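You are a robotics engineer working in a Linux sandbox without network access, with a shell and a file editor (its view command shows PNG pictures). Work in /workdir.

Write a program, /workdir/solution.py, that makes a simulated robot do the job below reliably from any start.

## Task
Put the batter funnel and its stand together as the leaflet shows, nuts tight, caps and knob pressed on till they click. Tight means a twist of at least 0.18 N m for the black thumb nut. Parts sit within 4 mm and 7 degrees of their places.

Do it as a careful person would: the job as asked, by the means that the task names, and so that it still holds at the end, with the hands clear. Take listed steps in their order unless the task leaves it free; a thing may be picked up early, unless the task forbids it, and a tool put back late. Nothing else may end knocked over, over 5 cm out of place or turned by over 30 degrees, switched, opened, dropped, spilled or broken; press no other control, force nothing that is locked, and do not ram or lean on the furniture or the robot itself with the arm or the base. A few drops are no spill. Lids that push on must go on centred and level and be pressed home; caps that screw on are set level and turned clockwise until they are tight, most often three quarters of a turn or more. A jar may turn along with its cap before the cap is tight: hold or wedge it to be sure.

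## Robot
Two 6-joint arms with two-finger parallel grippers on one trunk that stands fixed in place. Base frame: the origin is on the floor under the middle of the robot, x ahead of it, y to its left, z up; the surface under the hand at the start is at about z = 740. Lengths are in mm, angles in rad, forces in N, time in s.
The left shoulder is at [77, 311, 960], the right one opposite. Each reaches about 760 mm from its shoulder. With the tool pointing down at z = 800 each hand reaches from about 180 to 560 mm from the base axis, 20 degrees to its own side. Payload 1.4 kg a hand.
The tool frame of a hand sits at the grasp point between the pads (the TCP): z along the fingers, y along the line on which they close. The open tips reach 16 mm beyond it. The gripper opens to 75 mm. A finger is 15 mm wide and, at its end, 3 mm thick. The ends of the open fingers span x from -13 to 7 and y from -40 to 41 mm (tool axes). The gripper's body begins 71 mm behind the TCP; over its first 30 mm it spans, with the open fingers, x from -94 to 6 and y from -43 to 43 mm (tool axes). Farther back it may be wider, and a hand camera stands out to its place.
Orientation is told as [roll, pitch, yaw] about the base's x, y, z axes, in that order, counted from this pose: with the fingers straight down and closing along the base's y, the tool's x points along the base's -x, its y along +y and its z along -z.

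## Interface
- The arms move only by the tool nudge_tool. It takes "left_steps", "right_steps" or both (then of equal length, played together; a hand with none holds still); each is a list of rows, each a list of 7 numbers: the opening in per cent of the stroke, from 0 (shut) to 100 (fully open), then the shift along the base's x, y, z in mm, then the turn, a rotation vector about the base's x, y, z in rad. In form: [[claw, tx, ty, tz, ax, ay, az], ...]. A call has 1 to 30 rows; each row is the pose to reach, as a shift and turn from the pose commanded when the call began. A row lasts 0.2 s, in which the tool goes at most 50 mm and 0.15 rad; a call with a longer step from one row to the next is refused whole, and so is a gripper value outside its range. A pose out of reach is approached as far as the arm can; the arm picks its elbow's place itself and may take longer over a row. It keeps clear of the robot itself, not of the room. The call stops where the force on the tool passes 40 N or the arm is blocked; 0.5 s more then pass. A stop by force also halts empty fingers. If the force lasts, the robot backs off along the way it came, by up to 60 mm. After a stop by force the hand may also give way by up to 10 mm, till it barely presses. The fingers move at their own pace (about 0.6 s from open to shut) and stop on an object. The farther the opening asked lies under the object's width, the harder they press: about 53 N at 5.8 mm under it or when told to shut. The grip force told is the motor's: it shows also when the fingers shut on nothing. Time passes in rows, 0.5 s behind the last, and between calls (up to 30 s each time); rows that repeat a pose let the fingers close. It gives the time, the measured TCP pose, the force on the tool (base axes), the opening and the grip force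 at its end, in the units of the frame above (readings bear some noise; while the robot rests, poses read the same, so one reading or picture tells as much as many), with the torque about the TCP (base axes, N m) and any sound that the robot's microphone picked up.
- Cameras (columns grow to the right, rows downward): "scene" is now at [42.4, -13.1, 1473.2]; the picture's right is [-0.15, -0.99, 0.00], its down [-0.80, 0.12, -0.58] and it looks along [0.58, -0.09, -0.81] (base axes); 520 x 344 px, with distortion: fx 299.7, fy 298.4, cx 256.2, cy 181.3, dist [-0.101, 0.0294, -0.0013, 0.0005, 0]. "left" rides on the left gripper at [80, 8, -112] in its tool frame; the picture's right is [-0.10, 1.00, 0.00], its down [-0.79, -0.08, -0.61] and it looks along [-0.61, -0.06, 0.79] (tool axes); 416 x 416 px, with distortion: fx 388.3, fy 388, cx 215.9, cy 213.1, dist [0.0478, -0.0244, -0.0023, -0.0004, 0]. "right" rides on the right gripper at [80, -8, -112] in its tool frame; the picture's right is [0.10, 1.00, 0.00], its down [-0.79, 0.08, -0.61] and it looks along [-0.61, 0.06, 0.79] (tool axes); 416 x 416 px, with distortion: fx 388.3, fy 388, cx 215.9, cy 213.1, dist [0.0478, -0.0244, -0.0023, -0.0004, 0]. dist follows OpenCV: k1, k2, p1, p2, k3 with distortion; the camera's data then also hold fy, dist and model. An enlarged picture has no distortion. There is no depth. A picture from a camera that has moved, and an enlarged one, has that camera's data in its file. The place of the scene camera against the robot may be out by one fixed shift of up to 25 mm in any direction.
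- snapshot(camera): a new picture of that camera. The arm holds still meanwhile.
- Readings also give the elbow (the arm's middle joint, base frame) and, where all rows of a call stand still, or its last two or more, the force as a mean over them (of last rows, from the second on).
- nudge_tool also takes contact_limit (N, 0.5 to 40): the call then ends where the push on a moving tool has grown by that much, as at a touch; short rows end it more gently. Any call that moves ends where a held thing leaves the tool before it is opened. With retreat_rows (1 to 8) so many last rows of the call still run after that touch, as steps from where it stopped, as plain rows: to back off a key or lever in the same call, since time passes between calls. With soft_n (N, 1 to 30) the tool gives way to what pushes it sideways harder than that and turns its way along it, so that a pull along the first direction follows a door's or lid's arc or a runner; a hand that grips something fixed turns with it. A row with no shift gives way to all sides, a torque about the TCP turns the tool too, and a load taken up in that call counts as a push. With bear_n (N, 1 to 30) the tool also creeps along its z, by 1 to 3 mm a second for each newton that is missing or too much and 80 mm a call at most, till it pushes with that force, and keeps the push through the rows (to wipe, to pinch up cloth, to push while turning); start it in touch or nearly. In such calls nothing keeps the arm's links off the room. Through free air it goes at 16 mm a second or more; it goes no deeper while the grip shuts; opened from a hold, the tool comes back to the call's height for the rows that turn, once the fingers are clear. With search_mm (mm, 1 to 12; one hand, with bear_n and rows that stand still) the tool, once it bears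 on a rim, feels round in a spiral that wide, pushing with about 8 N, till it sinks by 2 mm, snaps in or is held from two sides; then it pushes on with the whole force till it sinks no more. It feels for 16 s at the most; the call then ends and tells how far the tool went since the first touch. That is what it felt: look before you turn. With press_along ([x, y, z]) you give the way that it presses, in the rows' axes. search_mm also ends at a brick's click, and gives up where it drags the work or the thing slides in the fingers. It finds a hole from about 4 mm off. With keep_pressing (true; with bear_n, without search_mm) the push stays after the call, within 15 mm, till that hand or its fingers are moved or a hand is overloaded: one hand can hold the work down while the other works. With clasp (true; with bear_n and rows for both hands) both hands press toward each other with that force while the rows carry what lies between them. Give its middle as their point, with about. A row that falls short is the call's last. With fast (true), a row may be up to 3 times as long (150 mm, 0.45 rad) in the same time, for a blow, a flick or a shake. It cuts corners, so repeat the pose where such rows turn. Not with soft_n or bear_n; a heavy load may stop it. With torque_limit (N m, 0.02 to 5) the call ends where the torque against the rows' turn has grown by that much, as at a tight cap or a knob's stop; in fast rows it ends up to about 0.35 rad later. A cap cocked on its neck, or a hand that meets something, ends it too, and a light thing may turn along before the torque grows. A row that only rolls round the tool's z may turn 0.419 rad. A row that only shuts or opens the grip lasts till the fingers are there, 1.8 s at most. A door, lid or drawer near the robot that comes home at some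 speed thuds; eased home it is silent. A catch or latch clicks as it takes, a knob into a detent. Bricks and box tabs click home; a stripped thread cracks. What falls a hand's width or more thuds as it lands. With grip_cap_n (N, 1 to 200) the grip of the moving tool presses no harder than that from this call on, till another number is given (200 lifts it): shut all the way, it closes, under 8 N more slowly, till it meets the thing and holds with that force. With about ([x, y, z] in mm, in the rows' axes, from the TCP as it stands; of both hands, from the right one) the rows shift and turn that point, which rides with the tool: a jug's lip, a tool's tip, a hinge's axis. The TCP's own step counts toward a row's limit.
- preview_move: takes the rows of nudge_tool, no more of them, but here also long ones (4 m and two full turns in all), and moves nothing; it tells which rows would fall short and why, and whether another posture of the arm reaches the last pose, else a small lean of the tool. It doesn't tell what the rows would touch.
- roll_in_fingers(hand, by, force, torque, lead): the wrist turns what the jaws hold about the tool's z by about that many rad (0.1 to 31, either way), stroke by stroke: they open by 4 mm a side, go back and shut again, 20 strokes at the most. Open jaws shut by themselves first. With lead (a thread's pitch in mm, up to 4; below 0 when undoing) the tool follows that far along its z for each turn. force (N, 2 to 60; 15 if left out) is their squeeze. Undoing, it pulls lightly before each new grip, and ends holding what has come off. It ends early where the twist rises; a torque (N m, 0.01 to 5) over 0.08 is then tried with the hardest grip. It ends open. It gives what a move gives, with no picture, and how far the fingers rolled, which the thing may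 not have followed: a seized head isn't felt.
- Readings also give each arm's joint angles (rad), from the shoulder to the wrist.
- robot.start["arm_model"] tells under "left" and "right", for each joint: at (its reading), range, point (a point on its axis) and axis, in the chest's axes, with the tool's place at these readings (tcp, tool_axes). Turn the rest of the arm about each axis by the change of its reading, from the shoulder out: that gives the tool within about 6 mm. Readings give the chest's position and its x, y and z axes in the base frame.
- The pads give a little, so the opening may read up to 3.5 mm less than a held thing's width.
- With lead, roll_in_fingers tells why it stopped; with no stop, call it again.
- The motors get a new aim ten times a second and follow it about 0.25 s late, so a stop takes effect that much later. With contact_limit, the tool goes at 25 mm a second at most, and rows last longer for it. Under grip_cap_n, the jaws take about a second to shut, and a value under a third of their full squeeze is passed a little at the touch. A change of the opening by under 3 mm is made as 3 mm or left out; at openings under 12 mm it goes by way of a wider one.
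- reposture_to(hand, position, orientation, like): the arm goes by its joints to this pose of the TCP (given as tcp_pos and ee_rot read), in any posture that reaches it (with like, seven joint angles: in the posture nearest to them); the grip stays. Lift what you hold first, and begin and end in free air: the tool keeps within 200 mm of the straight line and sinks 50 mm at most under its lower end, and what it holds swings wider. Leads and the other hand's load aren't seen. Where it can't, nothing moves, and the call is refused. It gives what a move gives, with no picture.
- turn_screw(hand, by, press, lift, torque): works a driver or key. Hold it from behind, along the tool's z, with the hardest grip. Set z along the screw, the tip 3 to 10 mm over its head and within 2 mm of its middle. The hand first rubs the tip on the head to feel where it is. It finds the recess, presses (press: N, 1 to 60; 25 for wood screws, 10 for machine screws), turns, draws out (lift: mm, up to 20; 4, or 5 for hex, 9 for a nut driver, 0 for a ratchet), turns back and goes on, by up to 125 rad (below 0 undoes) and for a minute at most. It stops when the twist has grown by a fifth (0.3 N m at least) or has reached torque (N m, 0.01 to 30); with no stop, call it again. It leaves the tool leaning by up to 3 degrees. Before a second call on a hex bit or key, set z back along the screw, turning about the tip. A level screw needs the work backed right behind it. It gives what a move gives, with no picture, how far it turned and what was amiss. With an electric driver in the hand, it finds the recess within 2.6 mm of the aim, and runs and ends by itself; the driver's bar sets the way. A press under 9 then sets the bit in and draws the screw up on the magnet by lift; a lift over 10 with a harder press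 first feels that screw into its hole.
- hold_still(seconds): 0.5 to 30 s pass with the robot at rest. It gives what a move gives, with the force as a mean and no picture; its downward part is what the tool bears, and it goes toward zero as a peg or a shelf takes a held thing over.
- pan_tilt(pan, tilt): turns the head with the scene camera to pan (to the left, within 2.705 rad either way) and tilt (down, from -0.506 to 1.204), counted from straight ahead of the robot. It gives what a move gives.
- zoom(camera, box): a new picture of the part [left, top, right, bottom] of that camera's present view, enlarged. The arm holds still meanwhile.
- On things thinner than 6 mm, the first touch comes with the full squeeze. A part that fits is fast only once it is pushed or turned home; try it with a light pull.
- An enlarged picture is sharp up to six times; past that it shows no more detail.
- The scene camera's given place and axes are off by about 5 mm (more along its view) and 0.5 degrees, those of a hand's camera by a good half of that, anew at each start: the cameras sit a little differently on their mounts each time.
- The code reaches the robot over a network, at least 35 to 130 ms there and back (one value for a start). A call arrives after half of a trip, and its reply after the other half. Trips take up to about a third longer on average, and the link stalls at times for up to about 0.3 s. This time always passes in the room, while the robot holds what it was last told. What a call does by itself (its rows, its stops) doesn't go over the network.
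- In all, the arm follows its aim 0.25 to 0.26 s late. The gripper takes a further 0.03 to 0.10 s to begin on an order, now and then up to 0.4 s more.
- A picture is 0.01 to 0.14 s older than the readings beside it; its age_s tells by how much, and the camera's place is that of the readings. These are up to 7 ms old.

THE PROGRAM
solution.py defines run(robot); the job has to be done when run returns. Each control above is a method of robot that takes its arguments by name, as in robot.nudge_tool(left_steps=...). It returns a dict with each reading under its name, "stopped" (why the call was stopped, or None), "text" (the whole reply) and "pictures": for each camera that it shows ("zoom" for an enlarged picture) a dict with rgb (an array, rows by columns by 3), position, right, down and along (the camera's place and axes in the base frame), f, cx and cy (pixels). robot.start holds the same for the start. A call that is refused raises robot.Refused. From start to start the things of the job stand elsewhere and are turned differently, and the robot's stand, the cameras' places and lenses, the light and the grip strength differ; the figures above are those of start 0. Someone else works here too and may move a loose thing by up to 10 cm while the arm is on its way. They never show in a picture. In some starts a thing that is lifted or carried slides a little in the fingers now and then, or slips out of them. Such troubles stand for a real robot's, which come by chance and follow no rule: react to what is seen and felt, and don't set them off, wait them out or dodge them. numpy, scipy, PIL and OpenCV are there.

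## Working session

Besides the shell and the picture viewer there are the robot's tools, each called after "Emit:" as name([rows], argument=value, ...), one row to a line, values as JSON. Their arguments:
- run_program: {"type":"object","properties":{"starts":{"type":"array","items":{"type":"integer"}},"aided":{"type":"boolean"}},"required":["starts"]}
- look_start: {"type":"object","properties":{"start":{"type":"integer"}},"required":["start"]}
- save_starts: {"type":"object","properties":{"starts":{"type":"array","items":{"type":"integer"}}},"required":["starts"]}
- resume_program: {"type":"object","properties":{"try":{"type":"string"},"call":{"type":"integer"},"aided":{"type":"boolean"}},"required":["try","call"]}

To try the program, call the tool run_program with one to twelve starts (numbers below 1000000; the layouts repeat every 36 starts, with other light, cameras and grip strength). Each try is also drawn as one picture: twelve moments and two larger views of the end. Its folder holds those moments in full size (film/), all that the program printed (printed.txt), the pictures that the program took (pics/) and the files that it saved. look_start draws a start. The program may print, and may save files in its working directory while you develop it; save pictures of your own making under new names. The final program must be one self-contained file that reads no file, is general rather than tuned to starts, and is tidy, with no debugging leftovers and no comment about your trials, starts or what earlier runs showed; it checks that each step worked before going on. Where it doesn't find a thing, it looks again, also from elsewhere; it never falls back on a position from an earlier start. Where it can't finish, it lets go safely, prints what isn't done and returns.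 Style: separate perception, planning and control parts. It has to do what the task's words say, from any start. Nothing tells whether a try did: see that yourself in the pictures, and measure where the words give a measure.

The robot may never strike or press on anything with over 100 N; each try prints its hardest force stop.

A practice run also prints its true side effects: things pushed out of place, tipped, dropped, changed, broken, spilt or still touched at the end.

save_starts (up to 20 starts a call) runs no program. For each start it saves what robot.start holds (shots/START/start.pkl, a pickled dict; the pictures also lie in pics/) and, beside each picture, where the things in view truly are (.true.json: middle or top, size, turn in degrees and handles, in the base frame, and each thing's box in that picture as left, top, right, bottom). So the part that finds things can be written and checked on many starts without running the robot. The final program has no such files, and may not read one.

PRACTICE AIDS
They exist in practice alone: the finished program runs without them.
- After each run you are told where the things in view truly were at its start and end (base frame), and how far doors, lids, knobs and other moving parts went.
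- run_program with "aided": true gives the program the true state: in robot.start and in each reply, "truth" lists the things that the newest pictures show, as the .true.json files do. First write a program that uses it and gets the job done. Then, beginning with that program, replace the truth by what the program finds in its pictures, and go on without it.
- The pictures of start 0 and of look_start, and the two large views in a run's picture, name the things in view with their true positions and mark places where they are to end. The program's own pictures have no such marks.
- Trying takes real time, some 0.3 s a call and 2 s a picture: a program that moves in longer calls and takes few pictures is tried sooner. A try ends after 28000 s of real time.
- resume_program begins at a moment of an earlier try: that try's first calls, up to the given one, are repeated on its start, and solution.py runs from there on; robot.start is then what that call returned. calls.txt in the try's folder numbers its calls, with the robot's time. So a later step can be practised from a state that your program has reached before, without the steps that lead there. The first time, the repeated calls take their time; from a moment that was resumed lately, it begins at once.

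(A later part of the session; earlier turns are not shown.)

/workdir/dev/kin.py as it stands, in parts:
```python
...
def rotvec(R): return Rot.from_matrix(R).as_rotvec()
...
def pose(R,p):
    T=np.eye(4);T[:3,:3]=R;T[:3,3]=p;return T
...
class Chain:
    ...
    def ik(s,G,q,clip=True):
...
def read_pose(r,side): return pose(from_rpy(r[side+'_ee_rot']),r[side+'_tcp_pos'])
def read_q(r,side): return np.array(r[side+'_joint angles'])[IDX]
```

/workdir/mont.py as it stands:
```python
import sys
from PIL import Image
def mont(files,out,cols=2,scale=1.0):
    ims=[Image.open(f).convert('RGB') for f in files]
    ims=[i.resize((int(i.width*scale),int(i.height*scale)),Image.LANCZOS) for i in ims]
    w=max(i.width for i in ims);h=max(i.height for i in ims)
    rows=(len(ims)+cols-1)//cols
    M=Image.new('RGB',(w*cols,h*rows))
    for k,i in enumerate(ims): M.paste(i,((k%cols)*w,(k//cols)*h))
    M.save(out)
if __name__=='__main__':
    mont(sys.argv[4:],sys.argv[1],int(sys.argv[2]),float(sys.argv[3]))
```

```bash
cd /workdir; python3 mont.py pics/a.png 5 0.85 $(ls runs/005_start0/pics/*_right.png | tail -n 10); cd dev; cat > t2.py <<'E'
import pickle,numpy as np
from kin import *
np.set_printoptions(precision=1,suppress=True,linewidth=200)
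L=pickle.load(open('../runs/005_start0/log.pkl','rb'))
s=L[0][3]
side='right';c=Chain(s,side)
k=0
for n,a,cmd,r in L[1:]:
    if n=='nudge_tool' and side+'_steps' in a:
        q=read_q(r,side);T=read_pose(r,side)
        qc,e=c.ik(cmd[side],q)
        qt,e=c.ik(T,q)
        k+=1
        if r['tag']=='step' and k%2: continue
        print(r['tag'] or '', cmd[side][:3,3],T[:3,3]-cmd[side][:3,3],'dq',(qt-qc)*1e3,'q-qt',(q-qt)*1e3,np.array(r[side+'_wrist_force']))
print([ (k,v) for k,v in L[5][3]['truth'][0].items()])
E
python3 t2.py
```

```text
 [ 280. -520. 1030.] [-4.5  3.  -1.5] dq [  1.2 -14.2  20.2   1.6   8.8   0.7] q-qt [-0.4 -1.5  2.1 -0.9  0.2  0.9] [-2.4  2.8 -2.8]
 [ 281.3 -154.5  910.7] [1.8 0.4 5.2] dq [ -0.4  -7.5 -13.9  12.2   2.2  -0.1] q-qt [-0.7 -0.9 -0.1 -0.7  0.3  0.5] [ 0.2 -0.3  0.2]
 [342.1  -8.5 917.9] [-2.5 -2.4  2.3] dq [ -1.9 -26.7  34.6 -16.1  -6.3  -4.2] q-qt [1.3 0.4 0.1 0.4 0.9 1. ] [-3.  -4.6 -1.1]
 [307.3 -68.8 896.6] [ 0.3 -0.  -1.8] dq [ 4.  11.1 -7.2  7.1 11.8 10.5] q-qt [ 0.7  1.   0.4  0.9 -0.3  1. ] [2.3 2.4 0.7]
 [353.8 -44.4 905.1] [-0.8 -2.9  2. ] dq [  0.1 -17.1  14.9  -6.3   9.5 -11.9] q-qt [-0.1 -0.5  0.  -0.9 -1.1  1.7] [-2.8 -1.5 -0.9]
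 [ 386.9 -122.3  888.7] [-0.2 -0.3 -2.8] dq [ 3.  14.4 -9.5  8.4  9.3  9. ] q-qt [ 0.1  0.8 -1.4  1.3 -0.4 -0.7] [2.7 1.8 0. ]
 [320.3 -15.6 858.1] [-0.8 -0.6  1.5] dq [ -3.4 -10.5   7.7  -3.5 -10.1  -3.9] q-qt [ 0.2 -1.6  1.4  0.3  0.  -0.6] [-1.8 -3.  -0.7]
 [ 286.6 -117.2  934.9] [ 2.9  2.5 -0.7] dq [  5.    5.4   0.7 -17.3  11.3   8.1] q-qt [ 1.1  1.  -1.3  1.8  1.2  0.3] [1.6 1.  0. ]
 [361.3 -11.9 881.7] [ 0.6 -0.9  1.8] dq [ -2.5 -11.4  11.2 -10.9  -1.3  -9.9] q-qt [-0.   1.1 -1.3  0.7  0.6  0.6] [-1.9 -1.2 -0.1]
 [333.9 -92.9 877.3] [-0.   0.3 -2.6] dq [ 5.2 15.4 -9.8  8.3 11.4  8.5] q-qt [ 1.2 -0.2  0.6 -0.6  1.6  0.6] [ 2.2  2.1 -0.1]
 [ 363.7 -125.7  948.4] [-2.5 -1.9  1. ] dq [  2.6 -19.3  21.5 -10.1   9.1   7. ] q-qt [ 1.2  2.3 -3.   1.2  0.2  1.7] [-3.2 -0.7 -1.3]
 [273.8  14.9 919.1] [-1.8 -0.4  1.6] dq [ -2.2 -13.7  11.6  -7.3 -13.3  -6.4] q-qt [ 0.   0.4 -0.5 -1.3 -0.5 -0.6] [-1.1 -3.1 -0.1]
 [334.1 -47.  865.7] [-0.5 -0.1 -1.2] dq [ 7.4  5.8 -4.5  7.3 15.9  8.1] q-qt [ 0.9 -1.  -0.9  1.8  0.2  0.7] [2.2 1.8 0.4]
 [ 326.8 -122.3  888.3] [-0.1 -0.2 -0.9] dq [ 4.   7.6 -5.3  6.1  9.5  4.2] q-qt [-1.6  1.5 -0.6  0.7 -2.1  0.1] [ 1.7  1.8 -0.4]
 [ 374.1 -163.9  879.4] [-2.9 -1.2  0.4] dq [  1.  -20.1  23.5 -14.6   6.    6.9] q-qt [ 0.1  1.  -1.3  2.9  1.1 -0.7] [-3.4 -0.5  0.1]
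 [393. -90. 896.] [-1.1 -0.8  1.2] dq [ -2.1 -12.6  13.4  -8.9  -5.8  -5.2] q-qt [-0.1 -1.2  0.1  0.  -0.1  0.6] [-1.2 -2.1 -0.1]
step [396. -90. 896.] [-2.  -0.7  0.3] dq [ -0.5 -14.   19.2 -13.   -4.8  -2.8] q-qt [ 0.7  0.2 -0.5  1.4  0.6  1.2] [-4.4 -3.5 -1.3]
step [399. -90. 896.] [-2.4  0.5  0.4] dq [  3.1 -14.5  20.  -15.   -2.4   2.2] q-qt [-0.5  0.6  0.9  0.4 -0.2  0.2] [-2.6 -1.7 -0.2]
step [402. -90. 896.] [-2.   1.6  0.7] dq [  5.1 -12.3  16.  -14.   -0.7   5.9] q-qt [-0.4 -0.8 -0.7 -0.5 -0.2  0.5] [-2.5 -1.7 -0.6]
step [399. -90. 896.] [0.7 2.  1. ] dq [  2.1  -3.7   3.1 -10.   -2.6   1.2] q-qt [ 0.5 -0.3 -0.2 -1.5  0.1  1.2] [-0.2 -0.4 -0.7]
step [396. -90. 896.] [2.3 2.8 0.4] dq [ 1.3  5.  -6.5 -7.1 -3.6 -0.3] q-qt [ 0.9 -0.9 -0.8 -1.5 -0.6 -0.3] [ 1.9  1.5 -0.5]
step [393. -90. 896.] [ 1.3  0.5 -3.4] dq [-3.2 13.  -4.4 -3.6 -7.3 -5.4] q-qt [ 1.   0.2  1.  -2.2  1.4  0.8] [4.4 1.6 1.2]
step [390. -90. 896.] [ 2.   0.2 -3.5] dq [-4.6 15.5 -7.5 -2.  -7.  -6.6] q-qt [-1.  -0.3  0.1  0.9 -0.6 -0.1] [4.  1.8 0.5]
step [387. -90. 896.] [ 0.3  0.3 -3.3] dq [-2.5 11.8 -3.7 -0.2 -7.5 -4.5] q-qt [-0.6 -0.6 -1.6  1.7  0.2 -1.4] [3.  1.3 0.3]
step [384. -90. 896.] [ 1.1  0.5 -2.8] dq [-3.3 14.  -8.5  2.4 -7.8 -5.2] q-qt [-0.4 -0.8 -1.5  1.5 -0.2 -0.8] [2.5 2.1 0. ]
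step [387. -90. 896.] [-1.8  0.2 -2.9] dq [ 0.4  4.9  3.9 -0.7 -6.4 -1.8] q-qt [ 0.5 -0.7 -2.1  2.1  0.1 -0.1] [-0.4 -0.5 -1. ]
step [390. -90. 896.] [-3.9 -0.8 -2.9] dq [ 1.8 -3.3 14.6 -2.9 -4.5  0.4] q-qt [-0.4 -1.5 -1.   1.8 -0.1  1.9] [-1.7  0.7 -1.4]
step [393. -90. 896.] [-3.1  0.9  0.8] dq [  4.8 -11.5  12.7  -4.5  -1.8   6. ] q-qt [ 0.1 -0.3 -1.1  0.7 -1.1 -1.6] [-2.7 -0.9 -0.2]
step [393. -87. 896.] [-1.4  0.2  1.7] dq [  0.  -12.3  11.   -6.8  -5.7  -0.6] q-qt [-1.  -0.5 -1.4  0.5  0.3  0.7] [-2.6 -1.9 -1.2]
step [393. -84. 896.] [-1.3 -1.6  0.5] dq [ -3.5 -12.4  15.8  -9.5  -5.8  -4.6] q-qt [-0.2  0.6 -2.   0.6 -2.3  0.5] [-4.9 -3.1  0.1]
step [393. -81. 896.] [-0.5 -2.1  1.5] dq [ -6.5 -13.3  13.3  -7.6  -8.8  -7.5] q-qt [-0.8 -0.7  0.9 -2.   0.1 -1.8] [-3.4 -2.3 -0.5]
step [393. -84. 896.] [-0.1  0.4  1.6] dq [-1.4 -8.7  7.  -7.5 -6.5 -2.9] q-qt [ 0.7  0.8 -1.1  0.6  0.4 -0.2] [-1.  -0.3  0. ]
step [393. -87. 896.] [0.7 2.2 1.6] dq [ 1.7 -2.5 -1.3 -4.9 -3.7  3.7] q-qt [-0.6  0.8 -1.   0.5  0.2 -0.6] [-0.7  1.2  0.2]
step [393. -90. 896.] [0.6 2.7 0.4] dq [ 3.8  3.8 -6.1 -1.  -1.2  5.2] q-qt [-1.  -1.6  0.7 -0.8  0.3  1.2] [2.2 1.2 0.3]
step [393. -93. 896.] [-0.3  1.1 -2.4] dq [ 2.7  8.1 -1.9 -1.   1.   4.7] q-qt [-0.   0.1 -1.5  1.6  0.7  1. ] [1.4 1.  0.6]
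step [393. -96. 896.] [-0.7  1.5 -3.6] dq [ 4.7 14.  -6.1  3.7  2.9  6.9] q-qt [-0.1 -0.1  0.9 -0.7 -0.5  0.2] [2.  2.2 0.4]
step [393. -99. 896.] [-1.1  0.3 -4. ] dq [ 3.9 11.4 -0.8  1.4  5.6  6.1] q-qt [ 0.7  1.4 -2.1 -0.1 -0.5  0.4] [ 2.8  1.5 -1. ]
step [393. -96. 896.] [-1.1 -1.9 -4.1] dq [-1.4  7.2  5.1 -0.8  2.8 -0.6] q-qt [ 1.  -0.2 -0.4 -0.2 -0.4  0.7] [1.6 1.7 0. ]
step [393. -93. 896.] [-1.9 -3.6 -4.4] dq [-4.3  1.7 13.7 -4.2  0.5 -6. ] q-qt [-0.  -0.6 -1.1  0.8  1.2  0.7] [-0.1 -1.1 -1.3]
step [393. -90. 896.] [-2.6 -3.9 -3.5] dq [-4.  -5.4 20.3 -7.8  0.2 -6. ] q-qt [-0.1  0.6 -2.8  1.9 -1.1 -1.6] [-2.9 -2.4 -1.1]
step [393. -90. 899.] [-1.1 -2.  -3.8] dq [ -2.4  -1.2  16.9 -13.8  -0.4  -4.9] q-qt [ 0.2 -0.2 -2.4  0.6 -0.5  0.2] [-3.8 -2.  -1.5]
step [393. -90. 902.] [-1.6 -2.1 -5.5] dq [ -2.3   2.8  17.5 -13.5  -1.1  -4.4] q-qt [ 0.1 -1.   0.   1.   0.3 -0.2] [-2.3 -2.  -1.2]
step [393. -90. 905.] [-0.6 -1.4 -4.4] dq [ -2.    4.2  11.5 -10.8  -0.7  -4.3] q-qt [-0.2  0.8  0.3 -1.1 -0.2 -0.3] [-0.1 -0.6 -1.6]
step [393. -90. 902.] [-0.6 -1.3 -1.6] dq [-1.8  1.5  3.6 -0.1 -0.6 -4.1] q-qt [-0.4  0.4  0.  -0.4 -0.3 -0.5] [0.4 0.6 0.3]
step [393. -90. 899.] [-0.1 -0.6  1.4] dq [-0.5 -2.8 -2.   5.   0.6 -3.2] q-qt [-0.6  1.5 -2.5  0.9 -1.5 -1.4] [2.6 0.3 0.6]
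step [393. -90. 896.] [1.3 0.1 3.7] dq [-1.5 -4.1 -8.8  7.6 -1.  -4.5] q-qt [ 0.3 -0.7 -0.7  0.5  0.1  1.9] [1.  0.6 0.8]
step [393. -90. 893.] [ 1.2 -0.6  4.2] dq [-2.8 -6.4 -7.8  9.  -0.7 -3.8] q-qt [ 0.6  0.1 -0.5  0.5 -0.2 -0.8] [-2.4 -1.4  0.5]
step [393. -90. 890.] [1.7 0.8 6.5] dq [ -0.7 -10.8 -10.    8.5  -0.7  -2.4] q-qt [-0.5  0.8 -0.9  0.3 -0.1 -0.2] [0.1 0.2 1.1]
step [393. -90. 887.] [1.1 0.4 5.8] dq [ -0.9 -11.2  -7.    7.8  -1.5  -3.4] q-qt [-0.2 -0.5 -0.5 -0.7  0.7  0.8] [ 0.3 -0.7  2.5]
step [393. -90. 890.] [1.1 0.3 3. ] dq [-1.2 -7.9  0.3 -2.9 -1.6 -3.6] q-qt [ 0.  -0.1 -0.2  0.6  0.7  1. ] [-1.5 -1.1  0.3]
step [393. -90. 893.] [1.  0.2 0.2] dq [ -1.2  -5.    8.1 -13.6  -1.7  -3.7] q-qt [ 0.1  0.7 -0.4  0.1  0.8  1.1] [-1.3 -0.9 -0.4]
step [393. -90. 896.] [-1.2 -1.2 -2.9] dq [ -1.2  -2.7  15.7 -13.3  -1.6  -3.9] q-qt [ 0.   1.9 -2.1  2.4  0.7  1.2] [-1.1 -0.9 -1.1]
 [393. -90. 996.] [-0.7 -0.8 -7.7] dq [-0.7 11.5 12.2 -5.6 -1.  -4.1] q-qt [-0.4 -0.2  0.4 -0.4 -1.9 -0.5] [-0.6 -1.4 -1.7]
 [ 280. -520. 1030.] [-0.7 -1.4  1. ] dq [ -1.2  -9.2   7.1 -10.5   7.1   1.5] q-qt [-0.1  0.5 -0.9 -0.9 -0.1  0.1] [-2.7  2.  -2.8]
[('name', 'stand leg'), ('centre', [560.0, 355.0, 828.0]), ('size', [12.0, 12.0, 152.0]), ('yaw', -90.0), ('tilt', 0), ('foot_top_z', [752.0, 904.0])]
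```

View /workdir/pics/a.png

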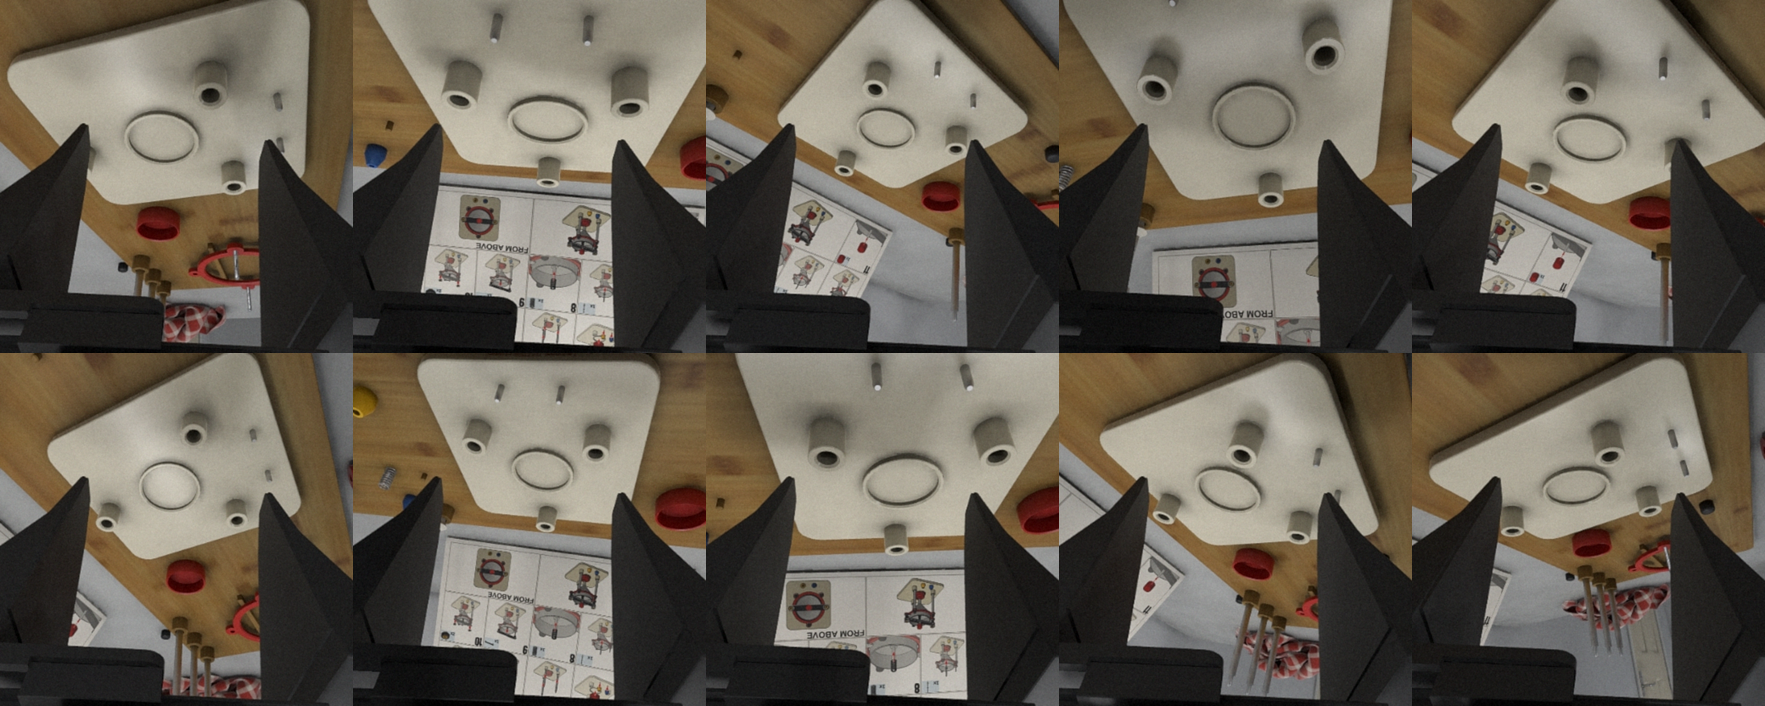

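```bash
cd /workdir
cat > dev/vis.py <<'E'
import numpy as np, cv2
from kin import *
class Pic:
    """A picture with its pinhole (+ radial distortion) camera."""
    def __init__(s,d):
        s.rgb=d['rgb']; s.h,s.w=s.rgb.shape[:2]
        s.f=np.array([d['f'],d.get('fy',d['f'])]); s.c=np.array([d['cx'],d['cy']])
        s.dist=np.array(d.get('dist',np.zeros(5)),float)
        U,_,V=np.linalg.svd(np.array([d['right'],d['down'],d['along']]).T)
        s.T=pose(U@V,d['position']); s.T_read=s.T.copy()
        s._sm={}
    def smooth(s,sig):
        if sig not in s._sm:
            s._sm[sig]=cv2.GaussianBlur(s.rgb.astype(np.float32),(0,0),sig)
        return s._sm[sig]
    def to_cam(s,X): return (X-s.T[:3,3])@s.T[:3,:3]
    def project(s,X):
        P=s.to_cam(np.asarray(X,float)); z=np.maximum(P[...,2:],1e-3)
        u=P[...,:2]/z
        if s.dist.any():
            k1,k2,p1,p2,k3=s.dist; x,y=u[...,0],u[...,1]; r=np.minimum(x*x+y*y,2.0)
            g=1+r*(k1+r*(k2+r*k3))
            u=np.stack([x*g+2*p1*x*y+p2*(r+2*x*x),y*g+p1*(r+2*y*y)+2*p2*x*y],-1)
        return u*s.f+s.c
    def ray(s,uv):
        uv=np.asarray(uv,float).reshape(-1,2)
        K=np.array([[s.f[0],0,s.c[0]],[0,s.f[1],s.c[1]],[0,0,1]])
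        u=cv2.undistortPoints(uv[:,None],K,s.dist)[:,0]
        d=np.c_[u,np.ones(len(u))]@s.T[:3,:3].T
        return d/np.linalg.norm(d,axis=1)[:,None]
    def on_plane(s,uv,z):
        d=s.ray(uv); return s.T[:3,3]+d*((z-s.T[2,3])/d[:,2])[:,None]
def load_pic(path):
    import json
    d=json.load(open(path[:-4]+'.json')); d['rgb']=cv2.imread(path)[:,:,::-1].copy()
    return Pic(d)
E
cat > dev/t3.py <<'E'
from vis import *
np.set_printoptions(precision=1,suppress=True,linewidth=200)
P='../runs/004_start0/pics/'
k=1/1.2
def pt(name,ox,oy,pts):
    p=load_pic(P+name)
    for n,u,v,z in pts: print(n,p.on_plane([(u-ox)*k,(v-oy)*k],z)[0])
pt('011_zoom.png',0,0,[('leg1 top 560,355',186,89,904),('leg3 top 560,239',391,89,904),('cap 613,283',401,186,754)])
pt('012_zoom.png',624,0,[('cup 490,120',718,319,774),('sock',967,273,790),('ringc',969,398,768),('plate far',967,272,764),('l',810,320,764),('r',1126,320,764)])
pt('015_zoom.png',624,416,[('cap 330,128',684,618,766),('sockL',874,514,790),('sockR',1069,514,790),('ringc',969,447,768),('ringl',914,447,768),('pegL',928,595,780),('pegR',1017,595,780),('near',970,643,764),('cap 278,-149',1199,712,766)])
E
cd dev; python3 t3.py
```

```text
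leg1 top 560,355 [555.3 351.7 904. ]
leg3 top 560,239 [555.4 235.4 904. ]
cap 613,283 [606.4 277.6 754. ]
cup 490,120 [484.4 114.7 774. ]
sock [507.2 -35.7 790. ]
ringc [433.  -36.1 768. ]
plate far [526.1 -37.1 764. ]
l [490.3  59.9 764. ]
r [ 490.4 -133.8  764. ]
cap 330,128 [323.2 123.2 766. ]
sockL [375.3  18.7 790. ]
sockR [375.4 -89.5 790. ]
ringc [430.7 -36.1 768. ]
ringl [430.6  -3.7 768. ]
pegL [331.  -11.1 780. ]
pegR [331.  -59.7 780. ]
near [309.5 -34.2 764. ]
cap 278,-149 [ 269.8 -155.   766. ]
```

```bash
cd /workdir/dev; cat > cad.py <<'E'
import numpy as np, cv2
from vis import *
def unit(v):
    v=np.asarray(v,float); return v/np.maximum(np.linalg.norm(v,axis=-1,keepdims=True),1e-12)
def apply(T,X): return np.asarray(X,float)@T[:3,:3].T+T[:3,3]
def inv(T): return pose(T[:3,:3].T,-T[:3,:3].T@T[:3,3])
def skew(w): return np.array([[0,-w[2],w[1]],[w[2],0,-w[0]],[-w[1],w[0],0.]])
def exp6(x):
    v,w=x[:3],x[3:]; a=np.linalg.norm(w); K=skew(w)
    if a<1e-7: return pose(np.eye(3)+K,v)
    return pose(rot(w),(np.eye(3)+(1-np.cos(a))/a**2*K+(a-np.sin(a))/a**3*K@K)@v)
def rounded_box(x0,x1,y0,y1,r,n=5):
    pts=[]
    for k,(cx,cy) in enumerate([(x1-r,y1-r),(x0+r,y1-r),(x0+r,y0+r),(x1-r,y0+r)]):
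        a=(k+np.linspace(0,1,n+1))*np.pi/2
        pts+=list(np.c_[cx+r*np.cos(a),cy+r*np.sin(a)])
    pts=np.array(pts)
    return pts[np.linalg.norm(pts-np.roll(pts,1,0),axis=1)>1e-6]
class Shape:
    """Lathes: (x, y, profile of (r, z) with the material on its left). Prisms: (convex outline, z0, z1)."""
    def __init__(s,lathes=(),prisms=()):
        s.lathes=[(x,y,np.array(p,float)) for x,y,p in lathes]
        s.prisms=[(np.array(o,float),a,b) for o,a,b in prisms]
        s.faces=np.array([[x,y,*p[i],*p[i+1]] for x,y,p in s.lathes for i in range(len(p)-1)]).reshape(-1,6)
        s.planes=[]
        for o,a,b in s.prisms:
            t=unit(np.roll(o,-1,0)-o); n=np.c_[t[:,1],-t[:,0],0*t[:,0]]
            s.planes.append((np.vstack([n,[0,0,1],[0,0,-1]]),np.r_[(n[:,:2]*o).sum(1),b,-a]))
    def blocks(s,X,eye):
        """Which of the sight lines from X to the eye (own frame) this shape cuts."""
        D=eye-X; hit=np.zeros(len(X),bool)
        if len(s.faces):
            cx,cy,r0,z0,r1,z1=s.faces.T
            px,py,pz=X[:,:1]-cx,X[:,1:2]-cy,X[:,2:]-z0
            dx,dy,dz=D[:,:1],D[:,1:2],D[:,2:]
            h=np.where(np.abs(z1-z0)<1e-3,1e-3,z1-z0); k=(r1-r0)/h
            r=r0+k*pz
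            a=dx*dx+dy*dy-(k*dz)**2; b=px*dx+py*dy-r*k*dz; c=px*px+py*py-r*r
            disc=b*b-a*c; q=np.sqrt(np.maximum(disc,0)); a=np.where(np.abs(a)<1e-9,1e-9,a)
            for t in((-b-q)/a,(-b+q)/a):
                u=(pz+t*dz)/h
                hit|=((disc>0)&(t>0)&(t<1)&(u>=0)&(u<=1)).any(1)
        for n,d in s.planes:
            gap=d-X@n.T; rate=D@n.T; t=gap/np.where(np.abs(rate)<1e-9,1e-9,rate)
            enter=np.where(rate<0,t,0).max(1); leave=np.where(rate>=0,t,1).min(1)
            hit|=np.maximum(enter,0)<np.minimum(leave,1)
        return hit
    def edges(s,eye,step):
        """Points, tangents and outward normals of the outlines and creases that face the eye; outline flags."""
        out=[]
        def add(X,t,na,nb,sharp):
            fa=((eye-X)*na).sum(1)>0; fb=((eye-X)*nb).sum(1)>0
            keep=(fa!=fb)|(fa&fb&sharp)
            out.append(np.c_[X,t,unit(na+nb),fa!=fb][keep])
        for x,y,p in s.lathes:
            d=unit(np.diff(p,axis=0)); nr,nz=d[:,1],-d[:,0]
            closed=np.allclose(p[0],p[-1])
            for i in range(0 if closed else 1,len(p)-1):
                r,z=p[i]
                if r<=0: continue
                n=int(max(12,2*np.pi*r/step)); a=(np.arange(n)+.5)*2*np.pi/n
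                c,sn,o=np.cos(a),np.sin(a),np.ones(n)
                add(np.c_[x+r*c,y+r*sn,z*o],np.c_[-sn,c,0*o],np.c_[nr[i-1]*c,nr[i-1]*sn,nz[i-1]*o],
                    np.c_[nr[i]*c,nr[i]*sn,nz[i]*o],d[i-1]@d[i]<0.8)
            ex,ey=eye[0]-x,eye[1]-y
            for i in range(len(p)-1):
                if nr[i]<0.05: continue
                c=(nr[i]*p[i,0]-nz[i]*(eye[2]-p[i,1]))/(nr[i]*np.hypot(ex,ey))
                if abs(c)>=1: continue
                n=int(np.linalg.norm(p[i+1]-p[i])/step+.7)
                if n==0: continue
                rz=p[i]+np.outer((np.arange(n)+.5)/n,p[i+1]-p[i])
                for a in np.arctan2(ey,ex)+np.array([1,-1])*np.arccos(c):
                    ca,sa=np.cos(a),np.sin(a)
                    out.append(np.c_[x+rz[:,0]*ca,y+rz[:,0]*sa,rz[:,1],
                               np.tile([d[i,0]*ca,d[i,0]*sa,d[i,1],nr[i]*ca,nr[i]*sa,nz[i],1],(n,1))])
        for o,z0,z1 in s.prisms:
            seg=np.roll(o,-1,0)-o; end=np.cumsum(np.linalg.norm(seg,axis=1))
            n=int(end[-1]/step); at=(np.arange(n)+.5)*end[-1]/n; k=np.searchsorted(end,at)
            t=unit(seg[k]); xy=o[k]+seg[k]-t*(end[k]-at)[:,None]; zero=np.zeros(n)
            for z,up in((z0,-1),(z1,1)):
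                add(np.c_[xy,zero+z],np.c_[t,zero],np.c_[t[:,1],-t[:,0],zero],np.c_[zero,zero,zero+up],True)
        return np.vstack(out)
class Body:
    def __init__(s,shape,T): s.shape=shape; s.T=T
def visible_edges(pic,body,others=(),px=6,mask=None):
    eye=pic.T[:3,3]; e=apply(inv(body.T),eye)
    E=body.shape.edges(e,px*np.linalg.norm(e)/pic.f[0])
    X=apply(body.T,E[:,:3]); u=pic.project(X)
    ok=(pic.to_cam(X)[:,2]>20)&(u[:,0]>3)&(u[:,1]>3)&(u[:,0]<pic.w-4)&(u[:,1]<pic.h-4)
    E=E[ok]; u=u[ok]
    if mask is not None: E=E[~mask[u[:,1].round().astype(int),u[:,0].round().astype(int)]]
    for b in (body,*others):
        S=inv(b.T)@body.T
        E=E[~b.shape.blocks(apply(S,E[:,:3]+0.25*E[:,6:9]),apply(S,e))]
    return E
def image_normals(pic,T,E):
    X=apply(T,E[:,:3]); u=pic.project(X)
    t=unit(pic.project(X+0.05*E[:,3:6]@T[:3,:3].T)-u); n=np.c_[t[:,1],-t[:,0]]
    out=pic.project(X+0.05*E[:,6:9]@T[:3,:3].T)-u
    return X,u,n*np.where((n*out).sum(1)<0,-1,1)[:,None]
def point_jac(pic,X):
    u=pic.project(X)
    return np.stack([(pic.project(X+0.01*a)-u)/0.01 for a in np.eye(3)],-1)
def profiles(img,u,n,reach):
    d=np.arange(-reach-1,reach+1.01,0.5); t=np.c_[-n[:,1],n[:,0]]
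    acc=0
    for o in(-1.2,0,1.2):
        P=(u[:,None]+o*t[:,None]+d[None,:,None]*n[:,None]).astype(np.float32)
        acc=acc+cv2.remap(img,P[...,0],P[...,1],cv2.INTER_CUBIC,borderMode=cv2.BORDER_REPLICATE)
    return d[2:-2],np.linalg.norm(acc[:,4:]-acc[:,:-4],axis=2)/6
def find_edges(img,u,n,reach,floor=1.5):
    """Offset of the likeliest edge along each normal, and its strength."""
    d,g=profiles(img,u,n,reach)
    peak=(g[:,1:-1]>=g[:,:-2])&(g[:,1:-1]>g[:,2:])
    val=np.where(peak,g[:,1:-1]/(g[:,1:-1]+6)*np.exp(-0.5*(d[1:-1]/(0.6*reach))**2),0)
    k=val.argmax(1)+1; i=np.arange(len(u)); a,b,c=g[i,k-1],g[i,k],g[i,k+1]
    off=d[k]+0.25*(a-c)/np.minimum(a-2*b+c,-1e-6)
    w=np.where((val.max(1)>0)&(b>floor),b/(b+6),0)
    return np.where(w>0,off,0),w
def oriented_maps(pic,sig):
    img=pic.smooth(max(0.8,sig/2))
    gx=cv2.Sobel(img,cv2.CV_32F,1,0)/8; gy=cv2.Sobel(img,cv2.CV_32F,0,1)/8
    xx,xy,yy=(gx*gx).sum(2),(gx*gy).sum(2),(gy*gy).sum(2)
    maps=[]
    for a in np.arange(8)*np.pi/8:
        c,s=np.cos(a),np.sin(a)
        e=np.sqrt(np.maximum(c*c*xx+2*c*s*xy+s*s*yy,0))-1.5*np.sqrt(np.maximum(s*s*xx-2*c*s*xy+c*c*yy,0))
        e=np.maximum(e,0); e=(e/(e+5/max(1,sig/2))).astype(np.float32)
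        maps.append(cv2.GaussianBlur(e,(0,0),sig*0.6))
    return np.array(maps)
def coarse(pic,T,E,B,rng,sigs=(6,4,2.5,1.5),n=1500):
    """Search the twists B x (x ~ N(0, I)) of the body for the best edge match."""
    X,u,nn=image_normals(pic,T,E)
    A=point_jac(pic,X)@(B[:3][None]-np.array([skew(x) for x in X])@B[3:])
    k=np.round(np.arctan2(nn[:,1],nn[:,0])/(np.pi/8)).astype(int)%8
    mean=np.zeros(B.shape[1]); L=np.eye(len(mean))
    for sig in sigs:
        M=oriented_maps(pic,sig)
        for rep in range(2):
            x=mean+rng.standard_normal((n,len(mean)))@L.T; x[0]=mean
            U=np.rint(u[None]+(x@A.reshape(-1,len(mean)).T).reshape(n,-1,2)).astype(int)
            sc=M[k,np.clip(U[...,1],0,pic.h-1),np.clip(U[...,0],0,pic.w-1)].mean(1)*np.exp(-0.01*(x*x).sum(1))
            top=np.argsort(-sc)[:n//50]; mean=x[top[0]]
            d=x[top]-mean; L=np.linalg.cholesky(d.T@d/len(top)*1.3+1e-6*np.eye(len(mean)))
    return mean,sc.max()
def twist_basis(pivot,move,turn,R=np.eye(3)):
    B=np.zeros((6,6)); B[:3,:3]=R*move; B[3:,3:]=R*turn; B[:3,3:]=skew(pivot)@B[3:,3:]
    return B
def draw(pic,bodies,scale=2,mask=None,px=4):
    im=cv2.resize(pic.rgb,None,fx=scale,fy=scale,interpolation=cv2.INTER_CUBIC)
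    for b in bodies:
        E=visible_edges(pic,b,[o for o in bodies if o is not b],px,mask)
        for (x,y),f in zip((pic.project(apply(b.T,E[:,:3]))+.5)*scale-.5,E[:,9]):
            cv2.circle(im,(int(x*16),int(y*16)),12,(0,255,0) if f else (0,200,255),-1,cv2.LINE_AA,4)
    return im
E
cat > t4.py <<'E'
from cad import *
import pickle,sys
from scipy.optimize import least_squares
np.set_printoptions(precision=2,suppress=True,linewidth=200)
names='x0 x1 w rad ztop far nx ny ro ri zs rr0 rr1 zr px py pr pz'.split()
p0=np.array([-122.5,92.5,95,22,764,76,-55,54,12,6.8,790,29,32.5,768,-100,24,2.5,780])
def plate(p):
    x0,x1,w,rad,zt,far,nx,ny,ro,ri,zs,rr0,rr1,zr,px,py,pr,pz=p
    zt-=764;zs-=764;zr-=764;pz-=764
    sock=[(ro,zt),(ro,zs),(ri,zs),(ri,zt),(0,zt)]
    peg=[(pr,zt),(pr,pz),(0,pz)]
    return Shape([(far,0,sock),(nx,ny,sock),(nx,-ny,sock),(0,0,[(rr1,zt),(rr1,zr),(rr0,zr),(rr0,zt)]),(px,py,peg),(px,-py,peg)],[(rounded_box(x0,x1,-w,w,rad),-12,zt)])
def dark_mask(pics):
    m=np.max([p.rgb.max(2) for p in pics],0)<75
    return cv2.dilate(m.astype(np.uint8),np.ones((11,11)))>0
def fit_cam(pic,body,mask,first=True):
    rng=np.random.default_rng(0)
    tcp=pic.T_read[:3,3]+pic.T_read[:3,2]*135
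    if first:
      for sg,sc in(((8,6,4,2.5),1),((3,2,1.5),.15)):
        B=twist_basis(tcp,6*sc,0.05*sc)
        E=visible_edges(pic,body,(),8,mask)
        x,s=coarse(pic,body.T,E,B,rng,sg,3000)
        pic.T=inv(exp6(B@x))@pic.T
    B=twist_basis(tcp,6,0.05)
    for reach in(6,5,4,3,3,2,2):
        E=visible_edges(pic,body,(),4,mask)
        X,u,n=image_normals(pic,body.T,E)
        off,w=find_edges(pic.smooth(.7),u,n,reach)
        g=np.einsum('ij,ijk->ik',n,point_jac(pic,X)); J=np.c_[g,np.cross(X,g)]@B
        x=np.zeros(6)
        for _ in range(4):
            ww=w/(1+((off-J@x)/(reach/5))**2)
            x=np.linalg.solve(J.T@(J*ww[:,None])+np.eye(6),J.T@(ww*off))
        pic.T=inv(exp6(B@x))@pic.T
    return ((np.abs(off)<1)&(w>0)).mean()
if __name__=='__main__':
  ims=[];out={}
  for run in sys.argv[1:]:
    L=pickle.load(open(f'../runs/{run}/log.pkl','rb'))
    ring=[t for t in L[0][3]['truth'] if t['name']=='carrier ring'][0]['centre']
    body=Body(plate(p0),pose(np.eye(3),[ring[0]+24.5,ring[1]-310,764]))
    for side in('right','left'):
        rs=[r for n,a,c,r in L if n=='snapshot' and side in r['pictures']]
        print(rs[0].keys()) if side=='right' else 0
        pics=[Pic(r['pictures'][side]) for r in rs]
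        mask=dark_mask(pics)
        for p in pics:
            sc=fit_cam(p,body,mask)
            D=p.T@inv(p.T_read); tcp=p.T_read[:3,3]+p.T_read[:3,2]*135
            print(side,round(sc,2),apply(D,tcp)-tcp,np.degrees(rotvec(D[:3,:3])))
            ims.append(draw(p,[body],1,mask))
        out[run,side]=(pics,mask,body.T,rs)
  for v in out.values():
      for p in v[0]: p._sm={}
  pickle.dump(out,open('cal.pkl','wb'))
  cv2.imwrite('../pics/a.png',np.vstack([np.hstack(ims[i:i+4]) for i in(0,4)])[:,:,::-1])
E
time python3 t4.py 005_start0
```

```text
dict_keys(['stopped', 'text', 'taken', 'truth', 'pictures', 'real', 'tag'])
right 0.7 [ 3.07 -2.42  2.02] [-3.09  1.58 -1.06]
right 0.71 [13.5  -4.63 -3.02] [-2.73  0.35 -0.45]
right 0.67 [ 9.15 -4.11 -4.49] [-2.74  0.75 -0.77]
right 0.69 [10.14 -4.2  -4.07] [-2.8   1.23 -0.6 ]
right 0.69 [ 1.83 -1.48 -2.65] [-2.41  2.29 -0.62]
right 0.65 [13.78 -8.56 -2.54] [-2.68  0.09 -0.77]
right 0.65 [ 4.58 -1.39 -1.78] [-3.24  0.56 -0.69]
right 0.68 [12.38 -6.29 -3.96] [-3.06  0.76 -0.76]
right 0.63 [ 4.23 -2.17 -3.34] [-2.86  0.96 -0.72]
right 0.75 [1.98 1.13 2.84] [-3.56  1.19 -0.53]
right 0.69 [13.05 -6.94 -3.62] [-3.01 -0.9  -0.53]
right 0.68 [10.54 -5.68 -4.51] [-2.71  0.89 -0.97]
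right 0.69 [ 0.42 -1.87 -0.5 ] [-3.47  0.79 -1.06]
right 0.73 [ 0.87 -1.54  4.2 ] [-2.82  2.34 -0.55]
left 0.7 [-7.12 -8.26  0.81] [-4.81 -1.04  3.52]
left 0.7 [ 0.65 -5.58  0.97] [-2.23 -1.43  3.76]
left 0.7 [-2.76 -7.39  1.08] [-4.11 -1.25  3.72]
left 0.64 [-1.87 -7.88  7.54] [-1.02 -1.48  3.42]
left 0.69 [-2.27 -4.94  2.55] [-4.52 -1.16  3.3 ]
left 0.64 [-4.29 -9.23 10.29] [-1.75 -1.45  3.27]
left 0.67 [-0.18 -3.43 -1.64] [-3.07 -1.89  3.99]
left 0.62 [-3.66 -7.8   9.89] [-1.63 -1.12  3.04]
left 0.77 [-1.73 -9.71  2.16] [-2.18 -1.57  3.6 ]
left 0.65 [-4.52 -6.37  2.52] [-4.16 -0.91  3.57]
left 0.62 [-3.48 -6.48 -0.98] [-4.37 -1.72  3.58]
left 0.61 [-0.27 -5.43  4.51] [-1.28 -0.9   3.38]
left 0.72 [-2.19 -9.38 -2.3 ] [-3.12 -1.82  3.69]
left 0.66 [-6.78 -7.87 11.05] [-2.8  -0.99  2.68]
real	0m15.135s
user	0m27.326s
sys	0m1.067s
```

View /workdir/pics/a.png

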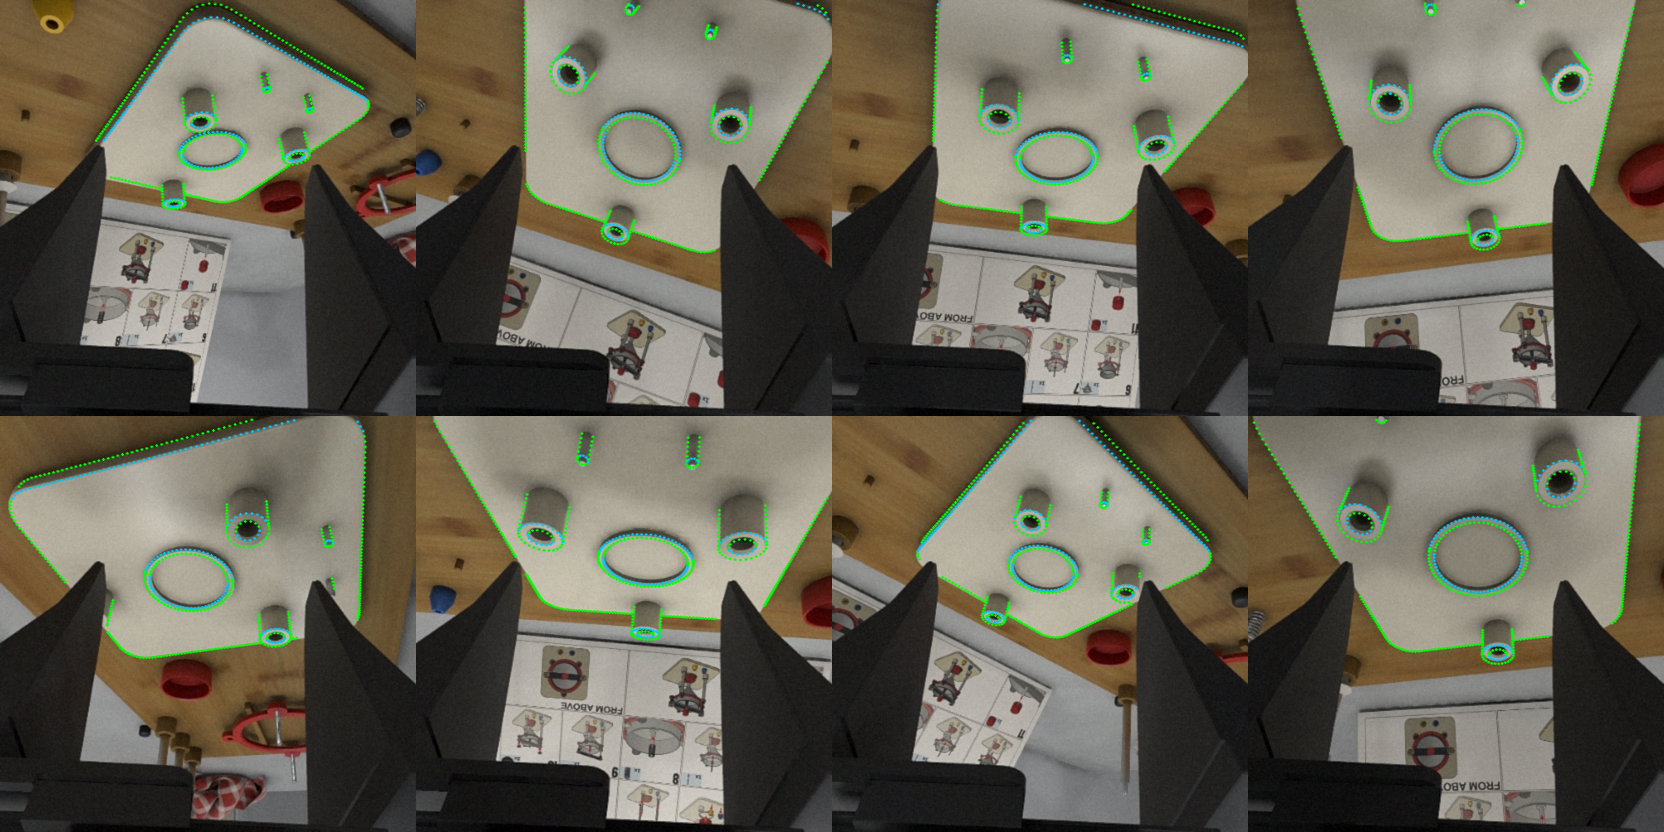

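```bash
cd /workdir/dev; python3 - <<'E'
s=open('cad.py').read()
s=s.replace("        return np.vstack(out)\n","        out=np.vstack(out)\n        return np.c_[out,np.arange(len(out))]\n")
open('cad.py','w').write(s)
E
cat > ba.py <<'E'
"""Offline bundle adjustment of cameras, body poses and shape parameters."""
from cad import *
class PB(Body):
    def __init__(s,fn,par,T,B=None,free=None):
        s.fn=fn; s.par=par; s.T=T; s.B=B; s.free=list(par) if free is None else free; s.shape=fn(par)
def ba(views,reaches=(4,3,2,2,1.5),par_sig=2.0,px=3,verbose=True):
    """views: list of (pic, mask, bodies, camera group key); pictures of a group share a pose."""
    bodies=[]; groups={}
    for v in views:
        groups.setdefault(v[3],[]).append(v[0])
        for b in v[2]:
            if not any(b is o for o in bodies): bodies.append(b)
    idx={};N=0
    for g in groups: idx[g]=N;N+=6
    pidx={}
    for b in bodies:
        if b.B is not None: idx[id(b)]=N;N+=6
        for k in b.free:
            if (id(b.par),k) not in pidx: pidx[id(b.par),k]=N;N+=1
    for reach in reaches:
        rows=[];CB={g:twist_basis(ps[0].T[:3,3]+135*ps[0].T[:3,2],5,.03) for g,ps in groups.items()}
        alt={}
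        for b in bodies:
            alt[id(b)]=[b.fn({**b.par,k:b.par[k]+1e-5}) for k in b.free]
        for pic,mask,bs,g in views:
            zoom=max(1,pic.f[0]/390)**.5
            for b in bs:
                E=visible_edges(pic,b,[o for o in bs if o is not b],px,mask)
                if len(E)<3: continue
                X,u,n=image_normals(pic,b.T,E)
                off,w=find_edges(pic.smooth(.7),u,n,round(reach*zoom*2)/2)
                G=np.einsum('ij,ijk->ik',n,point_jac(pic,X)); Jt=np.c_[G,np.cross(X,G)]
                cols=list(range(idx[g],idx[g]+6)); J=[-Jt@CB[g]]
                if b.B is not None: cols+=list(range(idx[id(b)],idx[id(b)]+6)); J.append(Jt@twist_basis(b.T[:3,3],*b.B))
                e=apply(inv(b.T),pic.T[:3,3])
                for k,sh in zip(b.free,alt[id(b)]):
                    E2=sh.edges(e,px*np.linalg.norm(e)/pic.f[0]); i=E[:,10].astype(int)
                    d=(E2[np.minimum(i,len(E2)-1),:3]-E[:,:3])/1e-5
                    d[np.abs(d).max(1)>300]=0
                    cols.append(pidx[id(b.par),k]); J.append(((d@b.T[:3,:3].T)*G).sum(1)[:,None]*par_sig)
                rows.append((np.array(cols),np.hstack(J),off,w,reach*zoom/4))
        x=np.zeros(N)
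        for _ in range(5):
            H=np.eye(N);r=np.zeros(N)
            for c,J,off,w,s in rows:
                ww=w/(1+((off-J@x[c])/s)**2); H[np.ix_(c,c)]+=J.T@(J*ww[:,None]); r[c]+=J.T@(ww*off)
            x=np.linalg.solve(H,r)
        for g,ps in groups.items():
            for p in ps: p.T=exp6(CB[g]@x[idx[g]:idx[g]+6])@p.T
        done=set()
        for b in bodies:
            if b.B is not None: b.T=exp6(twist_basis(b.T[:3,3],*b.B)@x[idx[id(b)]:idx[id(b)]+6])@b.T
            for k in b.free:
                if (id(b.par),k) not in done: b.par[k]+=par_sig*x[pidx[id(b.par),k]]; done.add((id(b.par),k))
        for b in bodies: b.shape=b.fn(b.par)
        if verbose:
            o=np.concatenate([r[2][r[3]>0] for r in rows]); print('reach',reach,'n',len(o),'med',np.median(np.abs(o)).round(3))
E
cat > t5.py <<'E'
from ba import *
import t4,pickle
C=pickle.load(open('cal.pkl','rb'))
par=dict(zip(t4.names,t4.p0)); par.update(ztop=762,zs=788,zr=766,pz=778,zb=-12)
def fn(p):
    zt=0;zs=p['zs']-762;zr=p['zr']-762;pz=p['pz']-762
    sock=[(p['ro'],zt),(p['ro'],zs),(p['ri'],zs),(p['ri'],zt),(0,zt)]
    peg=[(p['pr'],zt),(p['pr'],pz),(0,pz)]
    return Shape([(p['far'],0,sock),(p['nx'],p['ny'],sock),(p['nx'],-p['ny'],sock),(0,0,[(p['rr1'],zt),(p['rr1'],zr),(p['rr0'],zr),(p['rr0'],zt)]),(p['px'],p['py'],peg),(p['px'],-p['py'],peg)],[(rounded_box(p['x0'],p['x1'],-p['w'],p['w'],p['rad']),p['zb'],zt)])
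views=[];bs=[]
for k,(pics,mask,T,rs) in C.items():
    b=PB(fn,par,T,None,[n for n in par if n not in('w','ztop')]);bs.append(b)
    for i,p in enumerate(pics): views.append((p,mask,[b],(k,i)))
ba(views,(5,4,4,3,3,2,2,1.5,1.5))
print({k:round(float(v),2) for k,v in par.items()})
for v in views: v[0]._sm={}
pickle.dump(C,open('cal2.pkl','wb'))
E
python3 t4.py 005_start0 005_start1 | awk '{print $2}' | sort | head -3; time python3 t5.py
```

```text
'text',
'text',
0.61
reach 5 n 36638 med 0.542
reach 4 n 36283 med 0.256
reach 4 n 36189 med 0.199
reach 3 n 35794 med 0.195
reach 3 n 35700 med 0.189
reach 2 n 35306 med 0.184
reach 2 n 31095 med 0.157
reach 1.5 n 32597 med 0.153
reach 1.5 n 32880 med 0.152
{'x0': -120.13, 'x1': 95.26, 'w': 95.0, 'rad': 21.6, 'ztop': 762.0, 'far': 76.43, 'nx': -54.02, 'ny': 53.95, 'ro': 11.05, 'ri': 6.06, 'zs': 786.11, 'rr0': 28.76, 'rr1': 31.7, 'zr': 766.26, 'px': -98.45, 'py': 24.09, 'pr': 2.58, 'pz': 775.44, 'zb': -10.42}
real	0m25.957s
user	0m25.565s
sys	0m0.233s
```

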